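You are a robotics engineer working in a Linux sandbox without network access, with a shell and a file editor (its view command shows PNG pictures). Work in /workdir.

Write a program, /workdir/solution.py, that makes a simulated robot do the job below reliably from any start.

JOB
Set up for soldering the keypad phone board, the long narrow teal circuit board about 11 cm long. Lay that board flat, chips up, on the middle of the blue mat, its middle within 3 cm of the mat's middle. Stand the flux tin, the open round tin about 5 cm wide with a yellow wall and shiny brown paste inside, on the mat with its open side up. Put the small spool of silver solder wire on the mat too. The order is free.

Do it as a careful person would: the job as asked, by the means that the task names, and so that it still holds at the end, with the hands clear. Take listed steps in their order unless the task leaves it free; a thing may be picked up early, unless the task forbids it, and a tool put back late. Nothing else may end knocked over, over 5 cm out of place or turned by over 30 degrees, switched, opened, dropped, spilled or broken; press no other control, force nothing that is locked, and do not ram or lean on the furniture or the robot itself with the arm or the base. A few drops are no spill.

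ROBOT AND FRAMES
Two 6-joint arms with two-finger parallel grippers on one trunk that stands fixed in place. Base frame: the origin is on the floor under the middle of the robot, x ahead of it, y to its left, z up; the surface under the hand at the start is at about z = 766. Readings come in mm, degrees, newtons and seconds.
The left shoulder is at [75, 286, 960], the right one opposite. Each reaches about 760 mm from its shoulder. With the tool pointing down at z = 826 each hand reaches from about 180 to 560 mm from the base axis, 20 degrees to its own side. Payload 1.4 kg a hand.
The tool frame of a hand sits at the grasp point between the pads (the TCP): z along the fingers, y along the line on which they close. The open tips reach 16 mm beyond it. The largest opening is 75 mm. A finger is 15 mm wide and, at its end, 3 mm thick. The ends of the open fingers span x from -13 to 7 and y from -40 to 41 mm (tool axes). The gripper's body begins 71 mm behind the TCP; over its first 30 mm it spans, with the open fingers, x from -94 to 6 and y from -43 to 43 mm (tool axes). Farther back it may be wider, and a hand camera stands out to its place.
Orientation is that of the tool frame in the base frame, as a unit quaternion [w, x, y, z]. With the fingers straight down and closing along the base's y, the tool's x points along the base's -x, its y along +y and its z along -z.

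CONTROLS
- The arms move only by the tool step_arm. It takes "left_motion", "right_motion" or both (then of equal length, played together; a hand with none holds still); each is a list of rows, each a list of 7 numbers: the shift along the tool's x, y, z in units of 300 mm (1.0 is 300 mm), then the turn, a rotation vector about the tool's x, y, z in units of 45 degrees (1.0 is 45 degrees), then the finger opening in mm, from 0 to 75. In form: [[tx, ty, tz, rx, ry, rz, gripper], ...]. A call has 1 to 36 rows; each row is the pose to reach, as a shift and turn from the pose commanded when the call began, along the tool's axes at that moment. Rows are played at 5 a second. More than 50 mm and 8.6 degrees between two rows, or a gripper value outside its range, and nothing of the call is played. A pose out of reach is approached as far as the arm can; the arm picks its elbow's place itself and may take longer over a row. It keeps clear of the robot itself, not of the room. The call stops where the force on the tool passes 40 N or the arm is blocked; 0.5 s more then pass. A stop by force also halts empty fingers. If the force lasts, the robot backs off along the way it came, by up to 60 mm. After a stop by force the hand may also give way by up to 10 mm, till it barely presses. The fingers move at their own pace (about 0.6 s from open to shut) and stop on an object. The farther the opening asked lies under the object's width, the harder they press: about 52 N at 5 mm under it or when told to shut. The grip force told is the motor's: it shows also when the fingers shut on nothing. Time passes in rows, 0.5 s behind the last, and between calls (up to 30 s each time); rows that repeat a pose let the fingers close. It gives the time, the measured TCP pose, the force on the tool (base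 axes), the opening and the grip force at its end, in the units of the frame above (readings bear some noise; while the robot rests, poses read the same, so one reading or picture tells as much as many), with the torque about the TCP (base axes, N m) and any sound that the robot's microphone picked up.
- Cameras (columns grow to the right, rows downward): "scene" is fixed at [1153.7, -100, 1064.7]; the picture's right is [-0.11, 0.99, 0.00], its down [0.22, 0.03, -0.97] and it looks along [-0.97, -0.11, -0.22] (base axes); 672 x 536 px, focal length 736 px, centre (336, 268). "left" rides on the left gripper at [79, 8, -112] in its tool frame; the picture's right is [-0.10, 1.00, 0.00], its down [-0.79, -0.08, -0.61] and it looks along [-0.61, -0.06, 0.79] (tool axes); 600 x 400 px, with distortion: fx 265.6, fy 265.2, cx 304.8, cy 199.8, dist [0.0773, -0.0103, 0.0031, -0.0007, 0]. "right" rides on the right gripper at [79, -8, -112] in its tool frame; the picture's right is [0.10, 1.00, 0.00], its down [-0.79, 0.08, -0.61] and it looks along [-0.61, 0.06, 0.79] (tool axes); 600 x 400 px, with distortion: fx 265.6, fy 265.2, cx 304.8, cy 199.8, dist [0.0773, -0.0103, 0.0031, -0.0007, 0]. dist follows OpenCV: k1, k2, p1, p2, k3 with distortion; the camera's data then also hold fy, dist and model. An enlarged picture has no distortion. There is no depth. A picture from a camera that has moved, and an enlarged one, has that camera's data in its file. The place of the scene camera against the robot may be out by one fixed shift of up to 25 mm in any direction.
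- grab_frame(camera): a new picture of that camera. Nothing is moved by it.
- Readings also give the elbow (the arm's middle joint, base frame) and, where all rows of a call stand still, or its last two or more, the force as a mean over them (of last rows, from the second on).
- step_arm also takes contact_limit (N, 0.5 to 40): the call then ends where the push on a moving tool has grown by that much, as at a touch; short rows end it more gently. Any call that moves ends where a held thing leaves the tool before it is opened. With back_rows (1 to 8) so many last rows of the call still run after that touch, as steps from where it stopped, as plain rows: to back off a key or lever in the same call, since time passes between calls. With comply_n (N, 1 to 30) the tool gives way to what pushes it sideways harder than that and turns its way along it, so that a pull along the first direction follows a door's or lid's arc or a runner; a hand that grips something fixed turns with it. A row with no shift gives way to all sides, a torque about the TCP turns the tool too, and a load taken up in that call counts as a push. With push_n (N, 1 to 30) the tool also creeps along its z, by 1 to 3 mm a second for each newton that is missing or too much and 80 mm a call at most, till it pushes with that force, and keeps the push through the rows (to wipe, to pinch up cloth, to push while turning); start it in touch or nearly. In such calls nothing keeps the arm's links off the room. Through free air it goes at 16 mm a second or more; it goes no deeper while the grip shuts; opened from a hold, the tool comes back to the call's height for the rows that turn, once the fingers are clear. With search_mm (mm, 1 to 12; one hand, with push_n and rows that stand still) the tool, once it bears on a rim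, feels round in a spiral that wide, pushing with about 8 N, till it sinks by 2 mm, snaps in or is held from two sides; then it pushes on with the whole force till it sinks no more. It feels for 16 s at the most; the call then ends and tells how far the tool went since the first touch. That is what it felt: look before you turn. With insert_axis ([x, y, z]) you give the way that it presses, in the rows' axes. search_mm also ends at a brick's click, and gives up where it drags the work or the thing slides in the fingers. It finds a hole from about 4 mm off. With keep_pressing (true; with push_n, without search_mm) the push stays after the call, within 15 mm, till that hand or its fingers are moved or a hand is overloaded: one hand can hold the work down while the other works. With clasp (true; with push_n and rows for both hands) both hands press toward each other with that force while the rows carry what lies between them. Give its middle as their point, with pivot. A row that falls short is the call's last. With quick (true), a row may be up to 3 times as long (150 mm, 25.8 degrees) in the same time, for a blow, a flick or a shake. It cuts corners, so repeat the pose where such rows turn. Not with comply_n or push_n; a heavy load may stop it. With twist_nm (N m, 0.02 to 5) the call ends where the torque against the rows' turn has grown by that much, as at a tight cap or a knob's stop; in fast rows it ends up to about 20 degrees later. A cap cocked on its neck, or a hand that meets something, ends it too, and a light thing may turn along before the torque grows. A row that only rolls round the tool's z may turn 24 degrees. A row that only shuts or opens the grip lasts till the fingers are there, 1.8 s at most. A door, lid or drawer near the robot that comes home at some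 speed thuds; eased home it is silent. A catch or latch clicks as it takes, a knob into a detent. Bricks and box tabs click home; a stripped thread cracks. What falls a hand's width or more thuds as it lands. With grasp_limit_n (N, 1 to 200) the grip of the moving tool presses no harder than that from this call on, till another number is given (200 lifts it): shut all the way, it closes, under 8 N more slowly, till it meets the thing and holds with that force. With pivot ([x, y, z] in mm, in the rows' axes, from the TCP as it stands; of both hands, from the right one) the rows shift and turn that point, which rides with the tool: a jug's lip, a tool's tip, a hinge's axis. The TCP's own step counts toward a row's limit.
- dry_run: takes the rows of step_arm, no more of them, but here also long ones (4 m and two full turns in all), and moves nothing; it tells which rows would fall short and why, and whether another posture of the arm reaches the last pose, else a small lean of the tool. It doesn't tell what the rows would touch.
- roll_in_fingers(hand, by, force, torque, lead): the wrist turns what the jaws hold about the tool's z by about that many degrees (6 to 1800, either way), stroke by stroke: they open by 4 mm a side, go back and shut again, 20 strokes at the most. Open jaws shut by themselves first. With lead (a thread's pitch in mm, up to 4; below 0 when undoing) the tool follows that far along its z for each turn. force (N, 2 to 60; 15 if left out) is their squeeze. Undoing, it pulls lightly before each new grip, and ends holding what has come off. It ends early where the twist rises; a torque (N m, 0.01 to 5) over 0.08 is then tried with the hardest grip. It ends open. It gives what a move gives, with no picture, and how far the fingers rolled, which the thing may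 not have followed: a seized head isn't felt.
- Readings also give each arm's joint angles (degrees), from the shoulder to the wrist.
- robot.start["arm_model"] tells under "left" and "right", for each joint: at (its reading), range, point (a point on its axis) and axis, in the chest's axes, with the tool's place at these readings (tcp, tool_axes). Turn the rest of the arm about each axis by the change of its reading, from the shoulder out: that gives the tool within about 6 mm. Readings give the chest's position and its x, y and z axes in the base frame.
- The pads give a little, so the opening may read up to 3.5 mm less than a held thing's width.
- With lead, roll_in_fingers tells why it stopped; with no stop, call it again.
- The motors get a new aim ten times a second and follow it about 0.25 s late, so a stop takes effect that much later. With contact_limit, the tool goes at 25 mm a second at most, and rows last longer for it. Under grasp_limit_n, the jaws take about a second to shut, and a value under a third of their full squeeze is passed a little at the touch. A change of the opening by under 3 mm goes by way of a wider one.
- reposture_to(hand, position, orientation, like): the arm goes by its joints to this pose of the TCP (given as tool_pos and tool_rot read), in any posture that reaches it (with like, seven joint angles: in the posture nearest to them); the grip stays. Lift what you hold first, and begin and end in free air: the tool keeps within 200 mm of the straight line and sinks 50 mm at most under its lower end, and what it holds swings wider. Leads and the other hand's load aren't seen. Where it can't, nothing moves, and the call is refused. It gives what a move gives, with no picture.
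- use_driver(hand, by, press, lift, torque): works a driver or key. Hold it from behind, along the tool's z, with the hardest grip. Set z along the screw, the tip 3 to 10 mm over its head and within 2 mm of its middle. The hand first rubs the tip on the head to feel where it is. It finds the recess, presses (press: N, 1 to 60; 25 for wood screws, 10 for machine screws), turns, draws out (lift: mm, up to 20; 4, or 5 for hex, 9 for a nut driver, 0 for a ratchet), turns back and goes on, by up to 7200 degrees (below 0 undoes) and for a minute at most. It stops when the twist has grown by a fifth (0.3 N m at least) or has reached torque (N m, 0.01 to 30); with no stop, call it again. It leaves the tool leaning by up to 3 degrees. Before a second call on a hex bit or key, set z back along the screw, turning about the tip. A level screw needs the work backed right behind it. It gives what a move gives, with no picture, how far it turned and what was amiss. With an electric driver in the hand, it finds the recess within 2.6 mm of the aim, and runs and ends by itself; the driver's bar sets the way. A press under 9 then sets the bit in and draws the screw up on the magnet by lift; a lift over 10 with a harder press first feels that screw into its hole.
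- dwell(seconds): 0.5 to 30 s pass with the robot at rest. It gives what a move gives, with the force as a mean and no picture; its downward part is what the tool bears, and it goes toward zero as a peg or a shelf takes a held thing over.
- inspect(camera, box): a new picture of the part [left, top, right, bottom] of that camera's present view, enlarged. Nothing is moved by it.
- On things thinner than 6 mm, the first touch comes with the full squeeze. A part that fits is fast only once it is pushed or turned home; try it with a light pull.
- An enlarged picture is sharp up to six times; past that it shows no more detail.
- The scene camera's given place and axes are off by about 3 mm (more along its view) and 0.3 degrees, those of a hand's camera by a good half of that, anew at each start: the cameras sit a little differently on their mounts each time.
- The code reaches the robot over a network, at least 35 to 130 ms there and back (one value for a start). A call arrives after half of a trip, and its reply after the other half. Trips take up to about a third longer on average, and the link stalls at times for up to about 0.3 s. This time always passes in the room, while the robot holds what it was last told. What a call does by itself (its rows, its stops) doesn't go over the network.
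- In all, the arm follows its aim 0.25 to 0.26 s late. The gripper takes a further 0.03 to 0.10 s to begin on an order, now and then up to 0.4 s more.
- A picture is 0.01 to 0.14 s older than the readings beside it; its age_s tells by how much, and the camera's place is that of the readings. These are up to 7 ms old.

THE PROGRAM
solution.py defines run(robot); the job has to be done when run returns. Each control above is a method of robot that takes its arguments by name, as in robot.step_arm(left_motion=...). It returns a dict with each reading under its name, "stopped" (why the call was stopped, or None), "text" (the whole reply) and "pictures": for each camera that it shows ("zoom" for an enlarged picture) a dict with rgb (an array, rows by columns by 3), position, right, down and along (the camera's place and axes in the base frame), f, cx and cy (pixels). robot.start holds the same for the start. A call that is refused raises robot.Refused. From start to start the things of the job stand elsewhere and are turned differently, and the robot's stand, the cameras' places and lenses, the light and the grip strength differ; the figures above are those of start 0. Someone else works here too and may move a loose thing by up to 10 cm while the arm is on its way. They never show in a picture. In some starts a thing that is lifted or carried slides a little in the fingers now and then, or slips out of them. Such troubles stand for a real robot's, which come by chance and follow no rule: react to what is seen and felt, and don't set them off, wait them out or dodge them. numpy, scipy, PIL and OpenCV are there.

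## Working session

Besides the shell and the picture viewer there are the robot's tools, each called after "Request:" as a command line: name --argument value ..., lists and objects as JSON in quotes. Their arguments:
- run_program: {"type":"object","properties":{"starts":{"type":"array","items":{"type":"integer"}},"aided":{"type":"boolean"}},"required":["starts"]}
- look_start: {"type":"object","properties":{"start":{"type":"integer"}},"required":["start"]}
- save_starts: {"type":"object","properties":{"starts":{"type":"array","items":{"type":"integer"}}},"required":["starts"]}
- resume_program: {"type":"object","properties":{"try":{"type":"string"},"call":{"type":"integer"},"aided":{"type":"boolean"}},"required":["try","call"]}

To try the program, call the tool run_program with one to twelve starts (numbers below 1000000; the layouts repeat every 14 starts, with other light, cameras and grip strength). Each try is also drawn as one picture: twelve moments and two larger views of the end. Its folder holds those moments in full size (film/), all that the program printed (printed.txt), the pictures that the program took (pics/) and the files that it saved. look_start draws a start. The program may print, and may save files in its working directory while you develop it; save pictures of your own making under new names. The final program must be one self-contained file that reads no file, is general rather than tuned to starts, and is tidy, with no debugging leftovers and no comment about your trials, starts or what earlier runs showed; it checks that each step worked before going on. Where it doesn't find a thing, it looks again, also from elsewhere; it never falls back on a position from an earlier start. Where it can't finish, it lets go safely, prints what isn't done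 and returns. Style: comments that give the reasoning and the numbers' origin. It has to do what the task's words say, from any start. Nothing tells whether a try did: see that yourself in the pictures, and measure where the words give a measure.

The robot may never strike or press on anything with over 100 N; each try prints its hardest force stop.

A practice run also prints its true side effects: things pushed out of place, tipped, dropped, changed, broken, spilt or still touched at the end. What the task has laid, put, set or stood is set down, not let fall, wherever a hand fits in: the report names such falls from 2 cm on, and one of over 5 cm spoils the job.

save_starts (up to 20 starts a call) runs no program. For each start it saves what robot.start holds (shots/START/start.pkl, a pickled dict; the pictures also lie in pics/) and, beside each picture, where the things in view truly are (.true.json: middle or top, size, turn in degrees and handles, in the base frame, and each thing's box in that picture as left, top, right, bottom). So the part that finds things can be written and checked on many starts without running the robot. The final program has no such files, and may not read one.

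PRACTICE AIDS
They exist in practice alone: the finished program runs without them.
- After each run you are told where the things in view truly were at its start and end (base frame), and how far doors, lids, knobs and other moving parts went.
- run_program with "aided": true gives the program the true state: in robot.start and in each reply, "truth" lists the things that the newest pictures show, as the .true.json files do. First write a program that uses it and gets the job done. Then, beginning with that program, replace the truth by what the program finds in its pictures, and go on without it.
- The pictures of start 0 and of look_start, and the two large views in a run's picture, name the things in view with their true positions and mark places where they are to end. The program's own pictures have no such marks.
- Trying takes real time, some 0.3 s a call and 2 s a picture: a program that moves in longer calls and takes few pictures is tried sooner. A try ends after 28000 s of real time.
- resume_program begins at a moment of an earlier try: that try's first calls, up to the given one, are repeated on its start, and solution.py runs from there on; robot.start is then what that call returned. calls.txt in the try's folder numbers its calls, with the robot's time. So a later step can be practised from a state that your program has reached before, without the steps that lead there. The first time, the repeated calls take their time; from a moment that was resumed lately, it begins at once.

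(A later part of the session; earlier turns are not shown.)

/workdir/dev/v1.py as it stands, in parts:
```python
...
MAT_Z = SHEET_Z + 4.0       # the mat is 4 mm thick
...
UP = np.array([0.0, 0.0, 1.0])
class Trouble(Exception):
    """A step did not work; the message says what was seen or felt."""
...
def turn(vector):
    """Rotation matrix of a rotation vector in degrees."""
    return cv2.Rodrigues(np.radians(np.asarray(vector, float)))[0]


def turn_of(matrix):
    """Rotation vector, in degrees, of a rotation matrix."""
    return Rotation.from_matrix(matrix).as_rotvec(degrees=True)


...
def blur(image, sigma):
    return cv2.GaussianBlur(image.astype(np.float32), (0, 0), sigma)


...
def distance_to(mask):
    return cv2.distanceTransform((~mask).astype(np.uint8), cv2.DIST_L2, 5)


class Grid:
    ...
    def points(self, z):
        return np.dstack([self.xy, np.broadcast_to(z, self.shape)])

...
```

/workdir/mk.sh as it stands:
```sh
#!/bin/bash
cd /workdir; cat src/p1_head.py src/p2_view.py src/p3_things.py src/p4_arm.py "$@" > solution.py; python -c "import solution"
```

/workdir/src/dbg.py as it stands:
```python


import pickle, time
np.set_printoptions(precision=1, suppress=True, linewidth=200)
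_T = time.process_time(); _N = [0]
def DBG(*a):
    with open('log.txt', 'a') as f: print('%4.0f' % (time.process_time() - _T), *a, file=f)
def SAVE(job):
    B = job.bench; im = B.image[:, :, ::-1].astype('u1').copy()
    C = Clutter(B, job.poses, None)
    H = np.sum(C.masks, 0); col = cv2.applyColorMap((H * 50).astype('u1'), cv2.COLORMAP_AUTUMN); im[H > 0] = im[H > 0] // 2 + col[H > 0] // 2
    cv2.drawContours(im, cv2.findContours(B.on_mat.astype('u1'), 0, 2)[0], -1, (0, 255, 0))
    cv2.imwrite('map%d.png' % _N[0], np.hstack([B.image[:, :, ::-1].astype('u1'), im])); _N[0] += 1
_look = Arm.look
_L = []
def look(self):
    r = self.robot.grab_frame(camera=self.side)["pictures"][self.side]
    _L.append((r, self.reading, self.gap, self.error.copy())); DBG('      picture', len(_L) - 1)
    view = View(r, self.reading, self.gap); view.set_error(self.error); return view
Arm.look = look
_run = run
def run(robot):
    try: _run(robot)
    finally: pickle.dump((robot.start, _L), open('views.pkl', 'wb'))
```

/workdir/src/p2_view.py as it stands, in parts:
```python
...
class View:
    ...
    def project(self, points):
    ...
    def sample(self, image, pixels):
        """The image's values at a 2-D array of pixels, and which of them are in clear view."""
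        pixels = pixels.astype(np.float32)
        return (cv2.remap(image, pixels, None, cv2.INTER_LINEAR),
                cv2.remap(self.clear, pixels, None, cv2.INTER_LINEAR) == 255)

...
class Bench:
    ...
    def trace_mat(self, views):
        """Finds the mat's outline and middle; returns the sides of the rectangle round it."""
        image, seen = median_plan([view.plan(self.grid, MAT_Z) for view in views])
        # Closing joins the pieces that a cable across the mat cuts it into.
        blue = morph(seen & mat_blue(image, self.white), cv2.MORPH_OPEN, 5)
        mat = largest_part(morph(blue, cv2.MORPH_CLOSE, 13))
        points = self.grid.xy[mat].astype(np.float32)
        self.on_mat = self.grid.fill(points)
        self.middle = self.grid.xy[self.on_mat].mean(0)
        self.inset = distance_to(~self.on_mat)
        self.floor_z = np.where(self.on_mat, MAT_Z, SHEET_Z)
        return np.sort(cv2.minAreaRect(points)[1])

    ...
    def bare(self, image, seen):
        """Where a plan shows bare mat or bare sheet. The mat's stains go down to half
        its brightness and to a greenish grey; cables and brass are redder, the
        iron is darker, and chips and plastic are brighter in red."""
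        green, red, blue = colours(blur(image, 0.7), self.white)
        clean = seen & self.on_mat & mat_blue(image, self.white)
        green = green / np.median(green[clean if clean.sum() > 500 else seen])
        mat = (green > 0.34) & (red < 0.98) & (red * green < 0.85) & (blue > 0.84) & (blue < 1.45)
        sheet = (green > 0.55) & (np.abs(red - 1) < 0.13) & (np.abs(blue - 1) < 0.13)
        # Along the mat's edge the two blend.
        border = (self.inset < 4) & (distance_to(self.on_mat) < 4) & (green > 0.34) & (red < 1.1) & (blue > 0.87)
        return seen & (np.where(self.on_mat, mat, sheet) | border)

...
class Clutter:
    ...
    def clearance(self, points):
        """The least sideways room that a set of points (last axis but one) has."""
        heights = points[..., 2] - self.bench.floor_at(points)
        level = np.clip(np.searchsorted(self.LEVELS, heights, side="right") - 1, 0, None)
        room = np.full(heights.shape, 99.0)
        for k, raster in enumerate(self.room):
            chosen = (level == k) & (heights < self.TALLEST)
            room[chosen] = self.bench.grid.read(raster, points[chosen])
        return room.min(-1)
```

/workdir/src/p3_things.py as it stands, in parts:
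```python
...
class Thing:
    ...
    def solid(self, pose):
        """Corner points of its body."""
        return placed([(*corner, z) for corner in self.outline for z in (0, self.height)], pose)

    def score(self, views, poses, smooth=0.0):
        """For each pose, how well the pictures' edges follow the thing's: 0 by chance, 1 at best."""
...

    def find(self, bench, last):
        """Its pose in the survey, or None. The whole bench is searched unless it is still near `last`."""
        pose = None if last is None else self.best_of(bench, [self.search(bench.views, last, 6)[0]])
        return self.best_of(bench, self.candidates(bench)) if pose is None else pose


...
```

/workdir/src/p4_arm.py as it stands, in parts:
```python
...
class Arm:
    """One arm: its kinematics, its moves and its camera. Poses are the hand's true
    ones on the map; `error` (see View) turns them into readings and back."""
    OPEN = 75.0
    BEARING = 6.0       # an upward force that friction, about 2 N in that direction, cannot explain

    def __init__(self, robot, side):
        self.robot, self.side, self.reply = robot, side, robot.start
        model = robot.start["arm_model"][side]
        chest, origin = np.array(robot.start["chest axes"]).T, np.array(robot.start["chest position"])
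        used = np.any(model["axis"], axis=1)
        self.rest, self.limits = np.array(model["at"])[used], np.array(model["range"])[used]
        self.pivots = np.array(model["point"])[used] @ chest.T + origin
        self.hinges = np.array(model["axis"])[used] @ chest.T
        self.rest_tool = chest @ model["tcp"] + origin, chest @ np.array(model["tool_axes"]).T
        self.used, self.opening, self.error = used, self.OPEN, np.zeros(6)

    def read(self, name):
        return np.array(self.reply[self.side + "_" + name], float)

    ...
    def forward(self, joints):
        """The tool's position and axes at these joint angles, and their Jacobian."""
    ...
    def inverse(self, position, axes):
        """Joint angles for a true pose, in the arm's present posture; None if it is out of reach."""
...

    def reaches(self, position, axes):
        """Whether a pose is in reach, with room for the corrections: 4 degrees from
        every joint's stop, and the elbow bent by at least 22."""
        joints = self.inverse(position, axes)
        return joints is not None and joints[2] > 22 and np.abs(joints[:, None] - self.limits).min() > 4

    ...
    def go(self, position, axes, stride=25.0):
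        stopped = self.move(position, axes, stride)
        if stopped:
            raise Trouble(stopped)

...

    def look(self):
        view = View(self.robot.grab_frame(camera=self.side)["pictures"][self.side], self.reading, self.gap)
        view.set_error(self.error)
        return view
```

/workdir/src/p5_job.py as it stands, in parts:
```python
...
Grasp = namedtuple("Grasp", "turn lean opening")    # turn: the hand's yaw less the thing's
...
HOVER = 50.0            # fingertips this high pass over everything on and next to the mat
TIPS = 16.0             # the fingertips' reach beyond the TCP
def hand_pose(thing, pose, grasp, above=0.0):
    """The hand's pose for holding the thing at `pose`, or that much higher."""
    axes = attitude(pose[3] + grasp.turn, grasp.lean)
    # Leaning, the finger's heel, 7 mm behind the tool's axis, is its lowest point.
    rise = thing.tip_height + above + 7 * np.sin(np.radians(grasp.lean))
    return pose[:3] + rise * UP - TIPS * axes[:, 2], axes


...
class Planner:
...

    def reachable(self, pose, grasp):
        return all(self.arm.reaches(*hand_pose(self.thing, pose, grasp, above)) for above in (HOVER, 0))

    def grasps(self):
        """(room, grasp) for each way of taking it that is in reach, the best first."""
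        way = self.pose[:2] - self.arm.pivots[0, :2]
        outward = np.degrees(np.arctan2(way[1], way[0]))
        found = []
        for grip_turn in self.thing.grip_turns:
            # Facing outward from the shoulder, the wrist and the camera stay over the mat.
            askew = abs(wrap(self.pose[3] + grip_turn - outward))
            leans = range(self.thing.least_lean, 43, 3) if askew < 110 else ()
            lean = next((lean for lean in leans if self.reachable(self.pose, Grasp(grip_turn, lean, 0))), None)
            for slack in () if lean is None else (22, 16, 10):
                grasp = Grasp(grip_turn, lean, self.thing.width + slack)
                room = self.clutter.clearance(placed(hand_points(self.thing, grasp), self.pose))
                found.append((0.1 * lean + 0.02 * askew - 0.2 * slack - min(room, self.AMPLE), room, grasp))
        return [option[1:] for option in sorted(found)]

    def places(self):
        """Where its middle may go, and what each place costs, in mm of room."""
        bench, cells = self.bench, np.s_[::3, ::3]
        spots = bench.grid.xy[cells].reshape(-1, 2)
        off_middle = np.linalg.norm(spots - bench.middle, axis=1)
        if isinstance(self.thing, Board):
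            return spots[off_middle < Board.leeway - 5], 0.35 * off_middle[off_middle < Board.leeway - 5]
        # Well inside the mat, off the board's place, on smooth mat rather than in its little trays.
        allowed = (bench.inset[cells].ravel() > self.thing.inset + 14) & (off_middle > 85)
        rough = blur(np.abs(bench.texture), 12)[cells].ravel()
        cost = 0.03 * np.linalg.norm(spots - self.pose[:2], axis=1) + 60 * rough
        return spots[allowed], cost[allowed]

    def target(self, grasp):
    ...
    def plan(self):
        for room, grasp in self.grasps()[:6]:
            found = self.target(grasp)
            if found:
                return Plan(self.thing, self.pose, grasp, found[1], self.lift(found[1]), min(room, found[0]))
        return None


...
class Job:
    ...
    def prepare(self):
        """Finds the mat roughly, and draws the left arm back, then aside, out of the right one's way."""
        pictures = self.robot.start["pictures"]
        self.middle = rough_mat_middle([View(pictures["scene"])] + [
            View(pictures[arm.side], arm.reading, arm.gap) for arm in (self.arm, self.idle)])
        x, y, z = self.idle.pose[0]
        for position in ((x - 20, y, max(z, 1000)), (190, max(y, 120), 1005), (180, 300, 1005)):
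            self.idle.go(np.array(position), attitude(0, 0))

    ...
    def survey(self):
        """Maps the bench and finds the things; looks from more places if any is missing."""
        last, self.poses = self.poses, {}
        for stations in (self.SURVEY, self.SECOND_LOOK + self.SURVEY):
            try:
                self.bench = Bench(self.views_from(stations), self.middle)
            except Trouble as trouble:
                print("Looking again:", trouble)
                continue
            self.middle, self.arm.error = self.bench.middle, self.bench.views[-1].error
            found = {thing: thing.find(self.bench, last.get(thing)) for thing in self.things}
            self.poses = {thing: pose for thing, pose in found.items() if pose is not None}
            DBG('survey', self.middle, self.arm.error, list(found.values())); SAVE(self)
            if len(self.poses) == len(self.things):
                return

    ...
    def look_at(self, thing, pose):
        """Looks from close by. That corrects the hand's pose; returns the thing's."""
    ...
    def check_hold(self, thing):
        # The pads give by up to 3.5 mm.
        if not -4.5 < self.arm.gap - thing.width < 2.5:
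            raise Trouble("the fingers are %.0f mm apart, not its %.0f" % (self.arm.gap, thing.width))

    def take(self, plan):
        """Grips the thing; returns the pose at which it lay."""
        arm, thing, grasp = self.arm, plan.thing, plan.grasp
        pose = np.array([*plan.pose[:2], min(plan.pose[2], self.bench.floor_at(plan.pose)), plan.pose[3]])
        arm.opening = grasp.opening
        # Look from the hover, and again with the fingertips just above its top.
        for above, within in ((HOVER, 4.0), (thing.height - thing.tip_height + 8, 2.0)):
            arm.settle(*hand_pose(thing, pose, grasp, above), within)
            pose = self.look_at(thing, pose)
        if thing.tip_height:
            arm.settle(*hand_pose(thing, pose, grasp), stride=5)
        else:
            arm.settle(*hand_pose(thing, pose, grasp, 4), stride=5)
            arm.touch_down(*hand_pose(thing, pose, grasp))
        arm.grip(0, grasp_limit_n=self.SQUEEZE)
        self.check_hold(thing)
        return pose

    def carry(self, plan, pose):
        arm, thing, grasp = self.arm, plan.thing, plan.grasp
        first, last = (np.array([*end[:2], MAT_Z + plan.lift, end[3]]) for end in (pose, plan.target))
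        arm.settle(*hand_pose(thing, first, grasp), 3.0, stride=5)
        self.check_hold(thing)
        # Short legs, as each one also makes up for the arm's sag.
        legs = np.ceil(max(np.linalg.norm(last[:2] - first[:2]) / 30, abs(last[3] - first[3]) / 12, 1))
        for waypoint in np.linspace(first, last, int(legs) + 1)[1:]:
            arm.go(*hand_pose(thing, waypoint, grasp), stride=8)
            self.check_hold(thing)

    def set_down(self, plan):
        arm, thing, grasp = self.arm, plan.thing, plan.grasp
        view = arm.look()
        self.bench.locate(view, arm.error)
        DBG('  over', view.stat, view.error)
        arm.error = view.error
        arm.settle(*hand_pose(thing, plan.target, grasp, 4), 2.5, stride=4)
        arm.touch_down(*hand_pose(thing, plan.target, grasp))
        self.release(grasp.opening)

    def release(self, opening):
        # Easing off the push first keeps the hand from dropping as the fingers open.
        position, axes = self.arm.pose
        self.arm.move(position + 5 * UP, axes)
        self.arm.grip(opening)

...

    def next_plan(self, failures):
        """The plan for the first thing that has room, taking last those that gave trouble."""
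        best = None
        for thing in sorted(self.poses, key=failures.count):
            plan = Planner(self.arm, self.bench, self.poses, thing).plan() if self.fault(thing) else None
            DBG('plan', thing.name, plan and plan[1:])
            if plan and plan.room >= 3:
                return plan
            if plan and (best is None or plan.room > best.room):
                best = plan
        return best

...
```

```bash
cd /workdir; python - <<'E'
p='src/p4_arm.py'; s=open(p).read()
s=s.replace('''    BEARING = 6.0 ''','''    # Friction lets a joint trail its command by this many degrees, either way. The
    # shoulder's share alone is 7 mm at the hand.
    DEAD_BAND = np.array([0.18, 0.8, 0.12, 0.12, 0.28, 0.2])
    BEARING = 6.0 ''')
s=s.replace('''        self.used, self.opening, self.error = used, self.OPEN, np.zeros(6)
''','''        self.used, self.opening, self.error = used, self.OPEN, np.zeros(6)
        self.lead = np.zeros(6)     # how far each joint's command is ahead of its reading
''')
a=s.index("    def reaches("); b=s.index("    def look(")
s=s[:a]+'''    def reaches(self, position, axes, bend=30.0):
        """Whether a pose is in reach with room for corrections: 4 degrees from every
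        joint's stop, and the elbow bent by `bend`, as a straight arm steers badly."""
        joints = self.inverse(position, axes)
        return joints is not None and joints[2] > bend and np.abs(joints[:, None] - self.limits).min() > 4

    def drive(self, goal, lead, stride=25.0, **options):
        """Commands the joints straight to `goal` + `lead`, about `stride` mm a row. Straight
        in the joint angles, the way is in reach wherever its ends are."""
        joints = self.joints
        origin, spin, _ = self.forward(joints + self.lead)
        path = [self.forward(angles + lead) for angles in np.linspace(joints, goal, 9)]
        path = np.array([np.r_[spin.T @ (at - origin), turn_of(spin.T @ axes)] for at, axes, _ in path])
        # A degree of turn counts as 4 mm. Of a call's 36 rows the first sets the lead and the last two stand still.
        longest = np.linalg.norm(np.diff(path, axis=0) * [1, 1, 1, 4, 4, 4], axis=1).max()
        count = int(np.clip(np.ceil(8 * longest / stride), 1, 33))
        shares = np.minimum(np.arange(count + 3) / count, 1)
        rows = np.transpose([np.interp(shares, np.linspace(0, 1, 9), column) for column in path.T])
        rows = np.c_[rows / [300, 300, 300, 45, 45, 45], np.full(len(rows), self.opening)]
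        self.reply = self.robot.step_arm(**{self.side + "_motion": rows.tolist()}, **options)
        DBG('      play', len(rows), path[-1][:3], '->', self.pose[0], 'F', round(self.push, 1), 'gap', self.gap, 'lead', goal + lead - self.joints, self.reply["stopped"] or '', 'SHORT' if 'out of reach' in self.reply['text'] else '')
        if self.reply["stopped"]:
            self.lead = np.zeros(6)
            raise Trouble(self.reply["stopped"].split(";")[0])
        # A joint that has just run freely trails by little more than its dead band;
        # holding the estimate to that keeps errors from piling up in it.
        bound = np.where(np.abs(self.joints - joints) > 2, self.DEAD_BAND + 0.5, 4.0)
        self.lead = np.clip(goal + lead - self.joints, -bound, bound)

    def move(self, position, axes, stride=25.0):
        """One move, good to about 2 mm: each joint is led by its dead band."""
        goal = self.inverse(position, axes)
        if goal is None:
            raise Trouble("the hand cannot reach (%.0f, %.0f, %.0f)" % tuple(position))
        way = np.sign(goal - self.joints) * (np.abs(goal - self.joints) > 0.1)
        too_little = way * self.lead < self.DEAD_BAND * np.abs(way)
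        self.drive(goal, np.where(too_little, way * self.DEAD_BAND, self.lead), stride)

    def settle(self, position, axes, within, stride=25.0):
        """Moves until the hand is that near, unless something is in its way."""
        for _ in range(5):
            self.move(position, axes, stride)
            at, spin = self.pose
            miss = np.linalg.norm(position - at)
            if self.push > self.BEARING or (miss < within and np.linalg.norm(turn_of(axes @ spin.T)) < within / 3):
                break
        if miss > within + 5:
            raise Trouble("the hand is held up %.0f mm short of its aim" % miss)

    def touch_down(self, spot, axes):
        """Lowers the hand over a spot until it bears on something; returns its height there.
        Friction swamps a light touch in the force reading, but the soft arm shows it by
        falling behind. In free air it does so by 5 mm at most; 8 mm press with about 3 N."""
        aim = self.pose[0][2]
        for _ in range(16):
            aim -= 5
            self.move(np.array([*spot[:2], self.pose[0][2] - 5]), axes, stride=2.5)
            DBG('   down', round(self.pose[0][2] - spot[2], 1), round(self.pose[0][2] - aim, 1), round(self.push, 1))
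            if self.pose[0][2] - aim > 8 or self.push > self.BEARING:
                return self.pose[0][2]
        raise Trouble("the hand met no floor")

    def relax(self):
        """Takes the command back to where the arm is, so that it neither pushes nor springs."""
        self.drive(self.joints, np.zeros(6))

    def grip(self, opening, **options):
        self.opening = opening
        self.drive(self.joints, self.lead, **options)

'''+s[b:]
open(p,'w').write(s)

p='src/p5_job.py'; s=open(p).read()
s=s.replace("self.idle.go(","self.idle.move(").replace("arm.go(","arm.move(")
s=s.replace('''    def reachable(self, pose, grasp):
        return all(self.arm.reaches(*hand_pose(self.thing, pose, grasp, above)) for above in (HOVER, 0))
''','''    def reachable(self, pose, grasp, bend=20.0):
        return all(self.arm.reaches(*hand_pose(self.thing, pose, grasp, above), bend) for above in (HOVER, 0))

    def least_lean(self, grip_turn):
        """Leaning the hand lengthens its reach. None if even a nearly straight arm won't do."""
        for bend, lean in product((30, 20), range(self.thing.least_lean, 43, 3)):
            if self.reachable(self.pose, Grasp(grip_turn, lean, 0), bend):
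                return lean
        return None
''').replace('''            leans = range(self.thing.least_lean, 43, 3) if askew < 110 else ()
            lean = next((lean for lean in leans if self.reachable(self.pose, Grasp(grip_turn, lean, 0))), None)
''','''            lean = self.least_lean(grip_turn) if askew < 110 else None
''')
s=s.replace('''        rough = blur(np.abs(bench.texture), 12)[cells].ravel()
        cost = 0.03 * np.linalg.norm(spots - self.pose[:2], axis=1) + 60 * rough
        return spots[allowed], cost[allowed]
''','''        spots, rough = spots[allowed], blur(np.abs(bench.texture), 12)[cells].ravel()[allowed]
        # Best near by, with nothing on the way that it would have to be lifted over.
        ways = np.linspace(self.pose[:2], spots, 20, axis=1)
        crossing = self.bench.grid.read(self.clutter.room[1], ways[:, 4:]).min(1) < self.thing.width / 2
        return spots, 0.03 * np.linalg.norm(spots - self.pose[:2], axis=1) + 60 * rough + 3 * crossing
''')
s=s.replace('''        for above, within in ((HOVER, 4.0), (thing.height - thing.tip_height + 8, 2.0)):
            arm.settle(*hand_pose(thing, pose, grasp, above), within)
            pose = self.look_at(thing, pose)
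        if thing.tip_height:
            arm.settle(*hand_pose(thing, pose, grasp), stride=5)
        else:
            arm.settle(*hand_pose(thing, pose, grasp, 4), stride=5)
            arm.touch_down(*hand_pose(thing, pose, grasp))
''','''        for above, stride in ((HOVER, 25), (thing.height - thing.tip_height + 10, 10)):
            arm.settle(*hand_pose(thing, pose, grasp, above), 4.0, stride)
            pose = self.look_at(thing, pose)
        if thing.tip_height:
            arm.settle(*hand_pose(thing, pose, grasp), 2.5, stride=5)
        else:
            self.land(*hand_pose(thing, pose, grasp))
''').replace('''    def take(self, plan):''','''    def land(self, position, axes):
        """Brings the hand down until it bears on the floor, which should be at this pose."""
        self.arm.settle(position + 5 * UP, axes, 3.0, stride=4)
        early = self.arm.touch_down(position, axes) - position[2]
        if early > 6:
            raise Trouble("the hand met something %.0f mm over the floor" % early)

    def take(self, plan):''')
s=s.replace("arm.settle(*hand_pose(thing, first, grasp), 3.0, stride=5)","arm.settle(*hand_pose(thing, first, grasp), 4.0, stride=5)")
a=s.index("        arm.settle(*hand_pose(thing, plan.target, grasp, 4)"); b=s.index("    def next_plan(")
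s=s[:a]+'''        self.land(*hand_pose(thing, plan.target, grasp))
        self.check_hold(thing)
        arm.relax()
        arm.grip(grasp.opening)

    def withdraw(self):
        """Rises straight up to the hover height; at full stretch it leans the hand to get there."""
        position, axes = self.arm.pose
        position[2] = max(position[2], MAT_Z + HOVER + TIPS)
        leaning = [axes @ turn([0, -lean, 0]) for lean in (0, 3, 6, 9)]
        axes = next((axes for axes in leaning if self.arm.reaches(position, axes, 10)), axes)
        self.arm.settle(position, axes, 8.0, stride=8)

    def let_go(self):
        """Sets down whatever is between the fingers, where the hand is."""
        arm = self.arm
        arm.relax()
        # Fingers that have just lost a thing go on closing, so the gap is read only now.
        if arm.opening == 0 and arm.gap > 3:
            arm.touch_down(*arm.pose)
            arm.relax()
            arm.grip(min(arm.gap + 16, Arm.OPEN))

'''+s[b:]
s=s.replace("taking last those that gave trouble","putting off any that has failed three times").replace("key=failures.count)","key=lambda thing: failures.count(thing) // 3)")
s=s.replace('''            self.poses = {thing: pose for thing, pose in found.items() if pose is not None}
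''','''            self.poses = {thing: pose for thing, pose in found.items()
                          if pose is not None and thing.stayed(self.bench.views, pose)}
''')
open(p,'w').write(s)

p='src/p3_things.py'; s=open(p).read()
s=s.replace('''    def find(self, bench, last):''','''    def stayed(self, views, pose):
        """Whether the newest view of that place still shows it: someone may have moved it during the survey."""
        for view in reversed(views):
            _, seen = view.sample(view.rgb, view.project(self.solid(pose))[None])
            if seen.all():
                DBG('   stayed', self.name, round(self.score([view], pose[None], 1.0)[0], 2))
                return self.score([view], pose[None], 1.0)[0] > 0.4 * self.least_score
        return True

    def find(self, bench, last):''')
open(p,'w').write(s)

p='src/p2_view.py'; s=open(p).read()
s=s.replace('''        return room.min(-1)
''','''        # For fingertips down on the sheet, the mat's edge is a step.
        low = points[..., 2] < MAT_Z - 1
        room[low] = np.minimum(room[low], self.bench.grid.read(self.bench.outset, points[low]))
        return room.min(-1)
''').replace('''        self.inset = distance_to(~self.on_mat)
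''','''        self.inset, self.outset = distance_to(~self.on_mat), distance_to(self.on_mat)
''').replace("(distance_to(self.on_mat) < 4)","(self.outset < 4)")
open(p,'w').write(s)
E
python - <<'E'
import numpy as np,cv2
t=lambda v:cv2.Rodrigues(np.radians(np.array(v,float)))[0]
att=lambda y,l:t([0,0,y])@t([0,-l,0])@np.diag([-1.,1,-1])
print(np.abs(att(30,10)@t([0,-5,0])-att(30,15)).max())
E
./mk.sh src/p5_job.py src/dbg.py
```

```text
1.1102230246251565e-16
```

Request:
run_program --starts '[5,6,7,8,9,10]'

```text
start 5: the program ran to its end; ended at 239 s after 125 calls; force stops 0; side effects: none; picture: runs/009_start5/film.png
truly, at the start (base frame, mm): keypad phone board middle [501.0, -28.0, 771.0], turned -90.0 degrees; soldering mat middle [514.0, -128.0, 768.0], turned -83.0 degrees; flux tin middle [375.0, 81.0, 772.0], turned 171.0 degrees; solder spool middle [452.0, 92.0, 781.0], turned -173.0 degrees; hot air wand middle [382.0, 231.0, 902.0], turned -96.0 degrees; red test plug middle [381.0, 182.0, 811.0], turned -99.0 degrees; black test plug middle [371.0, 192.0, 805.0], turned -99.0 degrees; sim holder middle [400.0, -76.0, 772.0], turned -83.0 degrees; soldering iron middle [367.0, -187.0, 776.0], turned -23.0 degrees; shield can middle [424.0, -84.0, 772.0], turned -83.0 degrees; phone main board middle [422.0, -68.0, 771.0], turned -83.0 degrees; meter range dial middle [424.0, 193.0, 802.0], turned to -0.0 degrees (shut -120.0, open 120.0); iron temperature knob middle [351.0, 312.0, 849.0], turned to 0.0 degrees (shut -120.0, open 120.0); meter max button middle [458.0, 162.0, 802.0], slid to -0.0 (shut 0.0, open 2.0); meter hold button middle [466.0, 213.0, 798.0], slid to -0.0 (shut 0.0, open 2.0); multimeter middle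 [457.0, 186.0, 781.0], turned -99.0 degrees
truly, at the end (base frame, mm): keypad phone board middle [504.0, -127.0, 771.0], turned -70.0 degrees; soldering mat middle [514.0, -127.0, 768.0], turned -83.0 degrees; flux tin middle [403.0, -15.0, 776.0], turned -158.0 degrees; solder spool middle [503.0, -8.0, 784.0], turned -173.0 degrees; shield can middle [424.0, -84.0, 772.0], turned -83.0 degrees; phone main board middle [422.0, -67.0, 771.0], turned -83.0 degrees; sim holder middle [400.0, -76.0, 772.0], turned -83.0 degrees; soldering iron middle [366.0, -187.0, 776.0], turned -23.0 degrees; iron temperature knob middle [351.0, 312.0, 849.0], turned to 0.0 degrees (shut -120.0, open 120.0); hot air wand middle [382.0, 231.0, 902.0], turned -96.0 degrees; air flow knob middle [348.0, 362.0, 849.0], turned to -120.0 degrees (shut -120.0, open 120.0); desoldering braid reel middle [617.0, -112.0, 775.0], turned -90.0 degrees; brass heat sink middle [590.0, 16.0, 774.0], turned -90.0 degrees; hot air temperature knob middle [343.0, 412.0, 849.0], turned to -120.0 degrees (shut -120.0, open 120.0); cleaning toothbrush middle [585.0, -204.0, 777.0], turned -73.0 degrees; dirty usb cable middle [454.0, -267.0, 771.0]
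truly, parts that move: meter range dial turns from -120 (shut) to 120 (open) degrees: -0 at the start, -0 to -0 on the way, -0 at the end; iron temperature knob turns from -120 (shut) to 120 (open) degrees: 0 at the start, 0 to 0 on the way, 0 at the end; meter max button slides from 0 (shut) to 2 (open) mm: -0 at the start, -0 to -0 on the way, -0 at the end; meter hold button slides from 0 (shut) to 2 (open) mm: -0 at the start, -0 to -0 on the way, -0 at the end; iron switch slides from 0 (shut) to 12 (open) mm: -0 at the start, -0 to -0 on the way, -0 at the end; air flow knob turns from -120 (shut) to 120 (open) degrees: -120 at the start, -120 to -120 on the way, -120 at the end; hot air temperature knob turns from -120 (shut) to 120 (open) degrees: -120 at the start, -120 to -120 on the way, -120 at the end; hot air switch slides from 0 (shut) to 12 (open) mm: -0 at the start, -0 to -0 on the way, -0 at the end
Done: the board lies on the mat's middle; the tin and the spool are on the mat.

start 6: the program ran to its end; ended at 249 s after 124 calls; force stops 0; side effects: none; picture: runs/009_start6/film.png
truly, at the start (base frame, mm): keypad phone board middle [501.0, -28.0, 771.0], turned -90.0 degrees; soldering mat middle [514.0, -128.0, 768.0], turned -83.0 degrees; flux tin middle [410.0, 69.0, 772.0], turned 87.0 degrees; solder spool middle [469.0, 93.0, 781.0], turned -90.0 degrees; hot air wand middle [382.0, 231.0, 902.0], turned -96.0 degrees; red test plug middle [381.0, 182.0, 811.0], turned -99.0 degrees; black test plug middle [371.0, 192.0, 805.0], turned -99.0 degrees; meter range dial middle [424.0, 193.0, 802.0], turned to -0.0 degrees (shut -120.0, open 120.0); meter max button middle [458.0, 162.0, 802.0], slid to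 -0.0 (shut 0.0, open 2.0); iron temperature knob middle [351.0, 312.0, 849.0], turned to 0.0 degrees (shut -120.0, open 120.0); soldering iron middle [367.0, -187.0, 776.0], turned -23.0 degrees; multimeter middle [457.0, 186.0, 781.0], turned -99.0 degrees; meter hold button middle [466.0, 213.0, 798.0], slid to -0.0 (shut 0.0, open 2.0); iron switch middle [354.0, 311.0, 801.0], slid to -0.0 (shut 0.0, open 12.0); sim holder middle [400.0, -76.0, 772.0], turned -83.0 degrees; shield can middle [424.0, -84.0, 772.0], turned -83.0 degrees
truly, at the end (base frame, mm): keypad phone board middle [504.0, -129.0, 771.0], turned -70.0 degrees; soldering mat middle [514.0, -128.0, 768.0], turned -83.0 degrees; flux tin middle [408.0, -12.0, 776.0], turned 117.0 degrees; solder spool middle [503.0, 11.0, 779.0], turned -90.0 degrees; shield can middle [424.0, -84.0, 772.0], turned -83.0 degrees; phone main board middle [422.0, -68.0, 771.0], turned -83.0 degrees; sim holder middle [400.0, -76.0, 772.0], turned -83.0 degrees; soldering iron middle [366.0, -187.0, 776.0], turned -23.0 degrees; iron temperature knob middle [351.0, 312.0, 849.0], turned to 0.0 degrees (shut -120.0, open 120.0); air flow knob middle [348.0, 362.0, 849.0], turned to -120.0 degrees (shut -120.0, open 120.0); hot air wand middle [382.0, 231.0, 902.0], turned -96.0 degrees; desoldering braid reel middle [617.0, -112.0, 775.0], turned -90.0 degrees; brass heat sink middle [590.0, 16.0, 774.0], turned -90.0 degrees; cleaning toothbrush middle [585.0, -204.0, 777.0], turned -73.0 degrees; dirty usb cable middle [454.0, -267.0, 771.0]; contact eraser middle [566.0, -227.0, 773.0], turned -90.0 degrees
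truly, parts that move: meter range dial turns from -120 (shut) to 120 (open) degrees: -0 at the start, -0 to -0 on the way, -0 at the end; meter max button slides from 0 (shut) to 2 (open) mm: -0 at the start, -0 to -0 on the way, -0 at the end; iron temperature knob turns from -120 (shut) to 120 (open) degrees: 0 at the start, 0 to 0 on the way, 0 at the end; meter hold button slides from 0 (shut) to 2 (open) mm: -0 at the start, -0 to -0 on the way, -0 at the end; iron switch slides from 0 (shut) to 12 (open) mm: -0 at the start, -0 to -0 on the way, -0 at the end; air flow knob turns from -120 (shut) to 120 (open) degrees: -120 at the start, -120 to -120 on the way, -120 at the end; hot air switch slides from 0 (shut) to 12 (open) mm: -0 at the start, -0 to -0 on the way, -0 at the end; uv torch button slides from 0 (shut) to 2 (open) mm: -0 at the start, -0 to -0 on the way, -0 at the end
Done: the board lies on the mat's middle; the tin and the spool are on the mat.

start 7: the program ran to its end; ended at 249 s after 130 calls; force stops 0; side effects: none; picture: runs/009_start7/film.png
truly, at the start (base frame, mm): keypad phone board middle [451.0, 22.0, 771.0], turned -90.0 degrees; soldering mat middle [464.0, -78.0, 768.0], turned -83.0 degrees; flux tin middle [333.0, 106.0, 772.0], turned 137.0 degrees; solder spool middle [419.0, 143.0, 781.0], turned -90.0 degrees; hot air wand middle [332.0, 281.0, 902.0], turned -96.0 degrees; red test plug middle [330.0, 232.0, 811.0], turned -99.0 degrees; meter max button middle [408.0, 212.0, 802.0], slid to -0.0 (shut 0.0, open 2.0); black test plug middle [321.0, 242.0, 805.0], turned -99.0 degrees; steel spudger middle [448.0, -359.0, 804.0], turned 121.0 degrees; meter range dial middle [374.0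, 243.0, 802.0], turned to -0.0 degrees (shut -120.0, open 120.0); uv torch button middle [470.0, -277.0, 786.0], slid to -0.0 (shut 0.0, open 2.0); gold usb plug middle [426.0, -367.0, 780.0], turned -85.0 degrees; round opening pick middle [395.0, -250.0, 770.0], turned -90.0 degrees; red backing film middle [415.0, -240.0, 770.0], turned -90.0 degrees; brown usb-c plug middle [445.0, -268.0, 769.0], turned -76.0 degrees; multimeter middle [407.0, 236.0, 781.0], turned -99.0 degrees
truly, at the end (base frame, mm): keypad phone board middle [458.0, -81.0, 771.0], turned -70.0 degrees; soldering mat middle [464.0, -77.0, 768.0], turned -83.0 degrees; flux tin middle [371.0, 40.0, 776.0], turned 136.0 degrees; solder spool middle [451.0, 58.0, 779.0], turned -90.0 degrees; shield can middle [374.0, -34.0, 772.0], turned -83.0 degrees; phone main board middle [372.0, -17.0, 771.0], turned -83.0 degrees; sim holder middle [350.0, -26.0, 772.0], turned -83.0 degrees; hot air wand middle [332.0, 281.0, 902.0], turned -96.0 degrees; iron temperature knob middle [301.0, 363.0, 849.0], turned to 0.0 degrees (shut -120.0, open 120.0); soldering iron middle [317.0, -137.0, 776.0], turned -23.0 degrees; desoldering braid reel middle [567.0, -62.0, 775.0], turned -90.0 degrees; iron switch middle [304.0, 361.0, 801.0], slid to -0.0 (shut 0.0, open 12.0); brass heat sink middle [540.0, 66.0, 774.0], turned -90.0 degrees; black test plug middle [321.0, 242.0, 805.0], turned -99.0 degrees; red test plug middle [330.0, 232.0, 811.0], turned -99.0 degrees; cleaning toothbrush middle [535.0, -154.0, 777.0], turned -73.0 degrees
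truly, parts that move: meter max button slides from 0 (shut) to 2 (open) mm: -0 at the start, -0 to -0 on the way, -0 at the end; meter range dial turns from -120 (shut) to 120 (open) degrees: -0 at the start, -0 to -0 on the way, -0 at the end; uv torch button slides from 0 (shut) to 2 (open) mm: -0 at the start, -0 to -0 on the way, -0 at the end; iron temperature knob turns from -120 (shut) to 120 (open) degrees: 0 at the start, 0 to 0 on the way, 0 at the end; iron switch slides from 0 (shut) to 12 (open) mm: -0 at the start, -0 to -0 on the way, -0 at the end; meter hold button slides from 0 (shut) to 2 (open) mm: -0 at the start, -0 to -0 on the way, -0 at the end; hot air switch slides from 0 (shut) to 12 (open) mm: -0 at the start, -0 to -0 on the way, -0 at the end; air flow knob turns from -120 (shut) to 120 (open) degrees: -120 at the start, -120 to -120 on the way, -120 at the end
Done: the board lies on the mat's middle; the tin and the spool are on the mat.

start 8: the program ran to its end; ended at 255 s after 137 calls; force stops 0; side effects: none; picture: runs/009_start8/film.png
truly, at the start (base frame, mm): keypad phone board middle [501.0, -78.0, 771.0], turned -90.0 degrees; soldering mat middle [514.0, -178.0, 768.0], turned -83.0 degrees; flux tin middle [349.0, 12.0, 772.0], turned -3.0 degrees; solder spool middle [469.0, 43.0, 781.0], turned -90.0 degrees; hot air wand middle [382.0, 181.0, 902.0], turned -96.0 degrees; red test plug middle [380.0, 132.0, 811.0], turned -99.0 degrees; black test plug middle [371.0, 142.0, 805.0], turned -99.0 degrees; meter range dial middle [424.0, 143.0, 802.0], turned to -0.0 degrees (shut -120.0, open 120.0); iron temperature knob middle [351.0, 262.0, 849.0], turned to 0.0 degrees (shut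 -120.0, open 120.0); meter max button middle [458.0, 112.0, 802.0], slid to -0.0 (shut 0.0, open 2.0); soldering iron middle [367.0, -237.0, 776.0], turned -23.0 degrees; meter hold button middle [466.0, 163.0, 798.0], slid to -0.0 (shut 0.0, open 2.0); iron switch middle [354.0, 261.0, 801.0], slid to -0.0 (shut 0.0, open 12.0); multimeter middle [457.0, 136.0, 781.0], turned -99.0 degrees; air flow knob middle [348.0, 312.0, 849.0], turned to -120.0 degrees (shut -120.0, open 120.0); sim holder middle [400.0, -126.0, 772.0], turned -83.0 degrees
truly, at the end (base frame, mm): keypad phone board middle [508.0, -174.0, 771.0], turned -80.0 degrees; soldering mat middle [514.0, -178.0, 768.0], turned -83.0 degrees; flux tin middle [485.0, -57.0, 776.0], turned -3.0 degrees; solder spool middle [412.0, -56.0, 784.0], turned -89.0 degrees; shield can middle [424.0, -134.0, 772.0], turned -83.0 degrees; phone main board middle [422.0, -118.0, 771.0], turned -83.0 degrees; sim holder middle [400.0, -126.0, 772.0], turned -83.0 degrees; soldering iron middle [366.0, -237.0, 776.0], turned -23.0 degrees; air flow knob middle [348.0, 312.0, 849.0], turned to -120.0 degrees (shut -120.0, open 120.0); hot air temperature knob middle [343.0, 362.0, 849.0], turned to -120.0 degrees (shut -120.0, open 120.0); iron temperature knob middle [351.0, 262.0, 849.0], turned to 0.0 degrees (shut -120.0, open 120.0); desoldering braid reel middle [617.0, -162.0, 775.0], turned -90.0 degrees; brass heat sink middle [590.0, -34.0, 774.0], turned -90.0 degrees; hot air wand middle [382.0, 181.0, 902.0], turned -96.0 degrees; cleaning toothbrush middle [585.0, -254.0, 777.0], turned -73.0 degrees; speaker driver middle [589.0, 17.0, 778.0], turned -90.0 degrees
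truly, parts that move: meter range dial turns from -120 (shut) to 120 (open) degrees: -0 at the start, -0 to -0 on the way, -0 at the end; iron temperature knob turns from -120 (shut) to 120 (open) degrees: 0 at the start, 0 to 0 on the way, 0 at the end; meter max button slides from 0 (shut) to 2 (open) mm: -0 at the start, -0 to -0 on the way, -0 at the end; meter hold button slides from 0 (shut) to 2 (open) mm: -0 at the start, -0 to -0 on the way, -0 at the end; iron switch slides from 0 (shut) to 12 (open) mm: -0 at the start, -0 to -0 on the way, -0 at the end; air flow knob turns from -120 (shut) to 120 (open) degrees: -120 at the start, -120 to -120 on the way, -120 at the end; hot air temperature knob turns from -120 (shut) to 120 (open) degrees: -120 at the start, -120 to -120 on the way, -120 at the end; hot air switch slides from 0 (shut) to 12 (open) mm: -0 at the start, -0 to -0 on the way, -0 at the end
Done: the board lies on the mat's middle; the tin and the spool are on the mat.

start 9: the program ran to its end; ended at 251 s after 128 calls; force stops 0; side effects: none; picture: runs/009_start9/film.png
truly, at the start (base frame, mm): keypad phone board middle [451.0, -78.0, 771.0], turned -90.0 degrees; soldering mat middle [464.0, -178.0, 768.0], turned -83.0 degrees; flux tin middle [307.0, 0.0, 772.0], turned -75.0 degrees; solder spool middle [419.0, 43.0, 781.0], turned -90.0 degrees; hot air wand middle [332.0, 181.0, 902.0], turned -96.0 degrees; red test plug middle [330.0, 132.0, 811.0], turned -99.0 degrees; black test plug middle [321.0, 142.0, 805.0], turned -99.0 degrees; meter range dial middle [374.0, 143.0, 802.0], turned to -0.0 degrees (shut -120.0, open 120.0); iron temperature knob middle [301.0, 263.0, 849.0], turned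 to 0.0 degrees (shut -120.0, open 120.0); meter max button middle [408.0, 112.0, 802.0], slid to -0.0 (shut 0.0, open 2.0); meter hold button middle [416.0, 163.0, 798.0], slid to -0.0 (shut 0.0, open 2.0); multimeter middle [407.0, 136.0, 781.0], turned -99.0 degrees; iron switch middle [304.0, 261.0, 801.0], slid to -0.0 (shut 0.0, open 12.0); air flow knob middle [298.0, 312.0, 849.0], turned to -120.0 degrees (shut -120.0, open 120.0); soldering iron middle [317.0, -237.0, 776.0], turned -23.0 degrees; hot air switch middle [300.0, 305.0, 801.0], slid to -0.0 (shut 0.0, open 12.0)
truly, at the end (base frame, mm): keypad phone board middle [454.0, -175.0, 771.0], turned -79.0 degrees; soldering mat middle [464.0, -178.0, 768.0], turned -83.0 degrees; flux tin middle [348.0, -68.0, 776.0], turned -104.0 degrees; solder spool middle [453.0, -42.0, 779.0], turned -90.0 degrees; shield can middle [374.0, -135.0, 772.0], turned -83.0 degrees; phone main board middle [372.0, -118.0, 771.0], turned -83.0 degrees; sim holder middle [350.0, -126.0, 772.0], turned -83.0 degrees; air flow knob middle [298.0, 312.0, 849.0], turned to -120.0 degrees (shut -120.0, open 120.0); hot air temperature knob middle [293.0, 362.0, 849.0], turned to -120.0 degrees (shut -120.0, open 120.0); iron temperature knob middle [301.0, 263.0, 849.0], turned to 0.0 degrees (shut -120.0, open 120.0); hot air wand middle [332.0, 181.0, 902.0], turned -96.0 degrees; soldering iron middle [316.0, -238.0, 776.0], turned -23.0 degrees; hot air switch middle [300.0, 305.0, 801.0], slid to -0.0 (shut 0.0, open 12.0); iron switch middle [304.0, 261.0, 801.0], slid to -0.0 (shut 0.0, open 12.0); desoldering braid reel middle [567.0, -162.0, 775.0], turned -90.0 degrees; brass heat sink middle [539.0, -34.0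, 774.0], turned -90.0 degrees
truly, parts that move: meter range dial turns from -120 (shut) to 120 (open) degrees: -0 at the start, -0 to -0 on the way, -0 at the end; iron temperature knob turns from -120 (shut) to 120 (open) degrees: 0 at the start, 0 to 0 on the way, 0 at the end; meter max button slides from 0 (shut) to 2 (open) mm: -0 at the start, -0 to -0 on the way, -0 at the end; meter hold button slides from 0 (shut) to 2 (open) mm: -0 at the start, -0 to -0 on the way, -0 at the end; iron switch slides from 0 (shut) to 12 (open) mm: -0 at the start, -0 to -0 on the way, -0 at the end; air flow knob turns from -120 (shut) to 120 (open) degrees: -120 at the start, -120 to -120 on the way, -120 at the end; hot air switch slides from 0 (shut) to 12 (open) mm: -0 at the start, -0 to -0 on the way, -0 at the end; hot air temperature knob turns from -120 (shut) to 120 (open) degrees: -120 at the start, -120 to -120 on the way, -120 at the end
Done: the board lies on the mat's middle; the tin and the spool are on the mat.

start 10: the program ran to its end; ended at 244 s after 131 calls; force stops 0; side effects: none; picture: runs/009_start10/film.png
truly, at the start (base frame, mm): keypad phone board middle [501.0, -28.0, 771.0], turned -90.0 degrees; soldering mat middle [514.0, -128.0, 768.0], turned -83.0 degrees; flux tin middle [389.0, 60.0, 772.0], turned 152.0 degrees; solder spool middle [469.0, 93.0, 781.0], turned -90.0 degrees; hot air wand middle [382.0, 231.0, 902.0], turned -96.0 degrees; red test plug middle [381.0, 182.0, 811.0], turned -99.0 degrees; black test plug middle [371.0, 192.0, 805.0], turned -99.0 degrees; soldering iron middle [367.0, -187.0, 776.0], turned -23.0 degrees; iron temperature knob middle [351.0, 312.0, 849.0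], turned to 0.0 degrees (shut -120.0, open 120.0); meter range dial middle [424.0, 193.0, 802.0], turned to -0.0 degrees (shut -120.0, open 120.0); sim holder middle [400.0, -76.0, 772.0], turned -83.0 degrees; meter max button middle [458.0, 162.0, 802.0], slid to -0.0 (shut 0.0, open 2.0); iron switch middle [354.0, 311.0, 801.0], slid to -0.0 (shut 0.0, open 12.0); shield can middle [424.0, -84.0, 772.0], turned -83.0 degrees; air flow knob middle [348.0, 362.0, 849.0], turned to -120.0 degrees (shut -120.0, open 120.0); phone main board middle [422.0, -68.0, 771.0], turned -83.0 degrees
truly, at the end (base frame, mm): keypad phone board middle [506.0, -127.0, 771.0], turned -69.0 degrees; soldering mat middle [514.0, -128.0, 768.0], turned -83.0 degrees; flux tin middle [414.0, -15.0, 776.0], turned 153.0 degrees; solder spool middle [516.0, 7.0, 784.0], turned -89.0 degrees; shield can middle [424.0, -84.0, 772.0], turned -83.0 degrees; phone main board middle [422.0, -67.0, 771.0], turned -83.0 degrees; sim holder middle [400.0, -76.0, 772.0], turned -83.0 degrees; soldering iron middle [366.0, -187.0, 776.0], turned -23.0 degrees; iron temperature knob middle [351.0, 312.0, 849.0], turned to 0.0 degrees (shut -120.0, open 120.0); air flow knob middle [348.0, 362.0, 849.0], turned to -120.0 degrees (shut -120.0, open 120.0); hot air wand middle [382.0, 231.0, 902.0], turned -96.0 degrees; desoldering braid reel middle [617.0, -112.0, 775.0], turned -90.0 degrees; brass heat sink middle [590.0, 16.0, 774.0], turned -90.0 degrees; hot air temperature knob middle [343.0, 412.0, 849.0], turned to -120.0 degrees (shut -120.0, open 120.0); cleaning toothbrush middle [585.0, -204.0, 777.0], turned -73.0 degrees; dirty usb cable middle [454.0, -267.0, 771.0]
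truly, parts that move: iron temperature knob turns from -120 (shut) to 120 (open) degrees: 0 at the start, 0 to 0 on the way, 0 at the end; meter range dial turns from -120 (shut) to 120 (open) degrees: -0 at the start, -0 to -0 on the way, -0 at the end; meter max button slides from 0 (shut) to 2 (open) mm: -0 at the start, -0 to -0 on the way, -0 at the end; iron switch slides from 0 (shut) to 12 (open) mm: -0 at the start, -0 to -0 on the way, -0 at the end; air flow knob turns from -120 (shut) to 120 (open) degrees: -120 at the start, -120 to -120 on the way, -120 at the end; hot air temperature knob turns from -120 (shut) to 120 (open) degrees: -120 at the start, -120 to -120 on the way, -120 at the end; hot air switch slides from 0 (shut) to 12 (open) mm: -0 at the start, -0 to -0 on the way, -0 at the end; uv torch button slides from 0 (shut) to 2 (open) mm: -0 at the start, -0 to -0 on the way, -0 at the end
Done: the board lies on the mat's middle; the tin and the spool are on the mat.
```

```bash
cd /workdir && ls && ls runs && wc -l src/*.py solution.py && cat mk.sh && cat dev/lg.sh
```

```text
dev
mk.sh
pics
runs
shots
solution.py
src
start0
view
002_start0
003_start0
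003_start4
003_start5
003_start7
004_start0
005_start0
006_start1
006_start11
006_start2
006_start3
006_start5
006_start6
007_start2
007_start5
008_start5
008_start6
009_start10
009_start5
009_start6
009_start7
009_start8
009_start9
    24 src/dbg.py
   104 src/p1_head.py
   368 src/p2_view.py
   239 src/p3_things.py
   152 src/p4_arm.py
   321 src/p5_job.py
  1208 solution.py
  2416 total
#!/bin/bash
cd /workdir; cat src/p1_head.py src/p2_view.py src/p3_things.py src/p4_arm.py "$@" > solution.py; python -c "import solution"
#!/bin/bash
grep -v picture $1/log.txt | sed -e 's/np.float64//g; s/array//g; s/  */ /g; s/\[ /[/g' | cut -c1-170 | awk '/survey/{s=1} s' | grep -v 'gap 7[45]' | grep -v None$ | grep -v ' fit '
```

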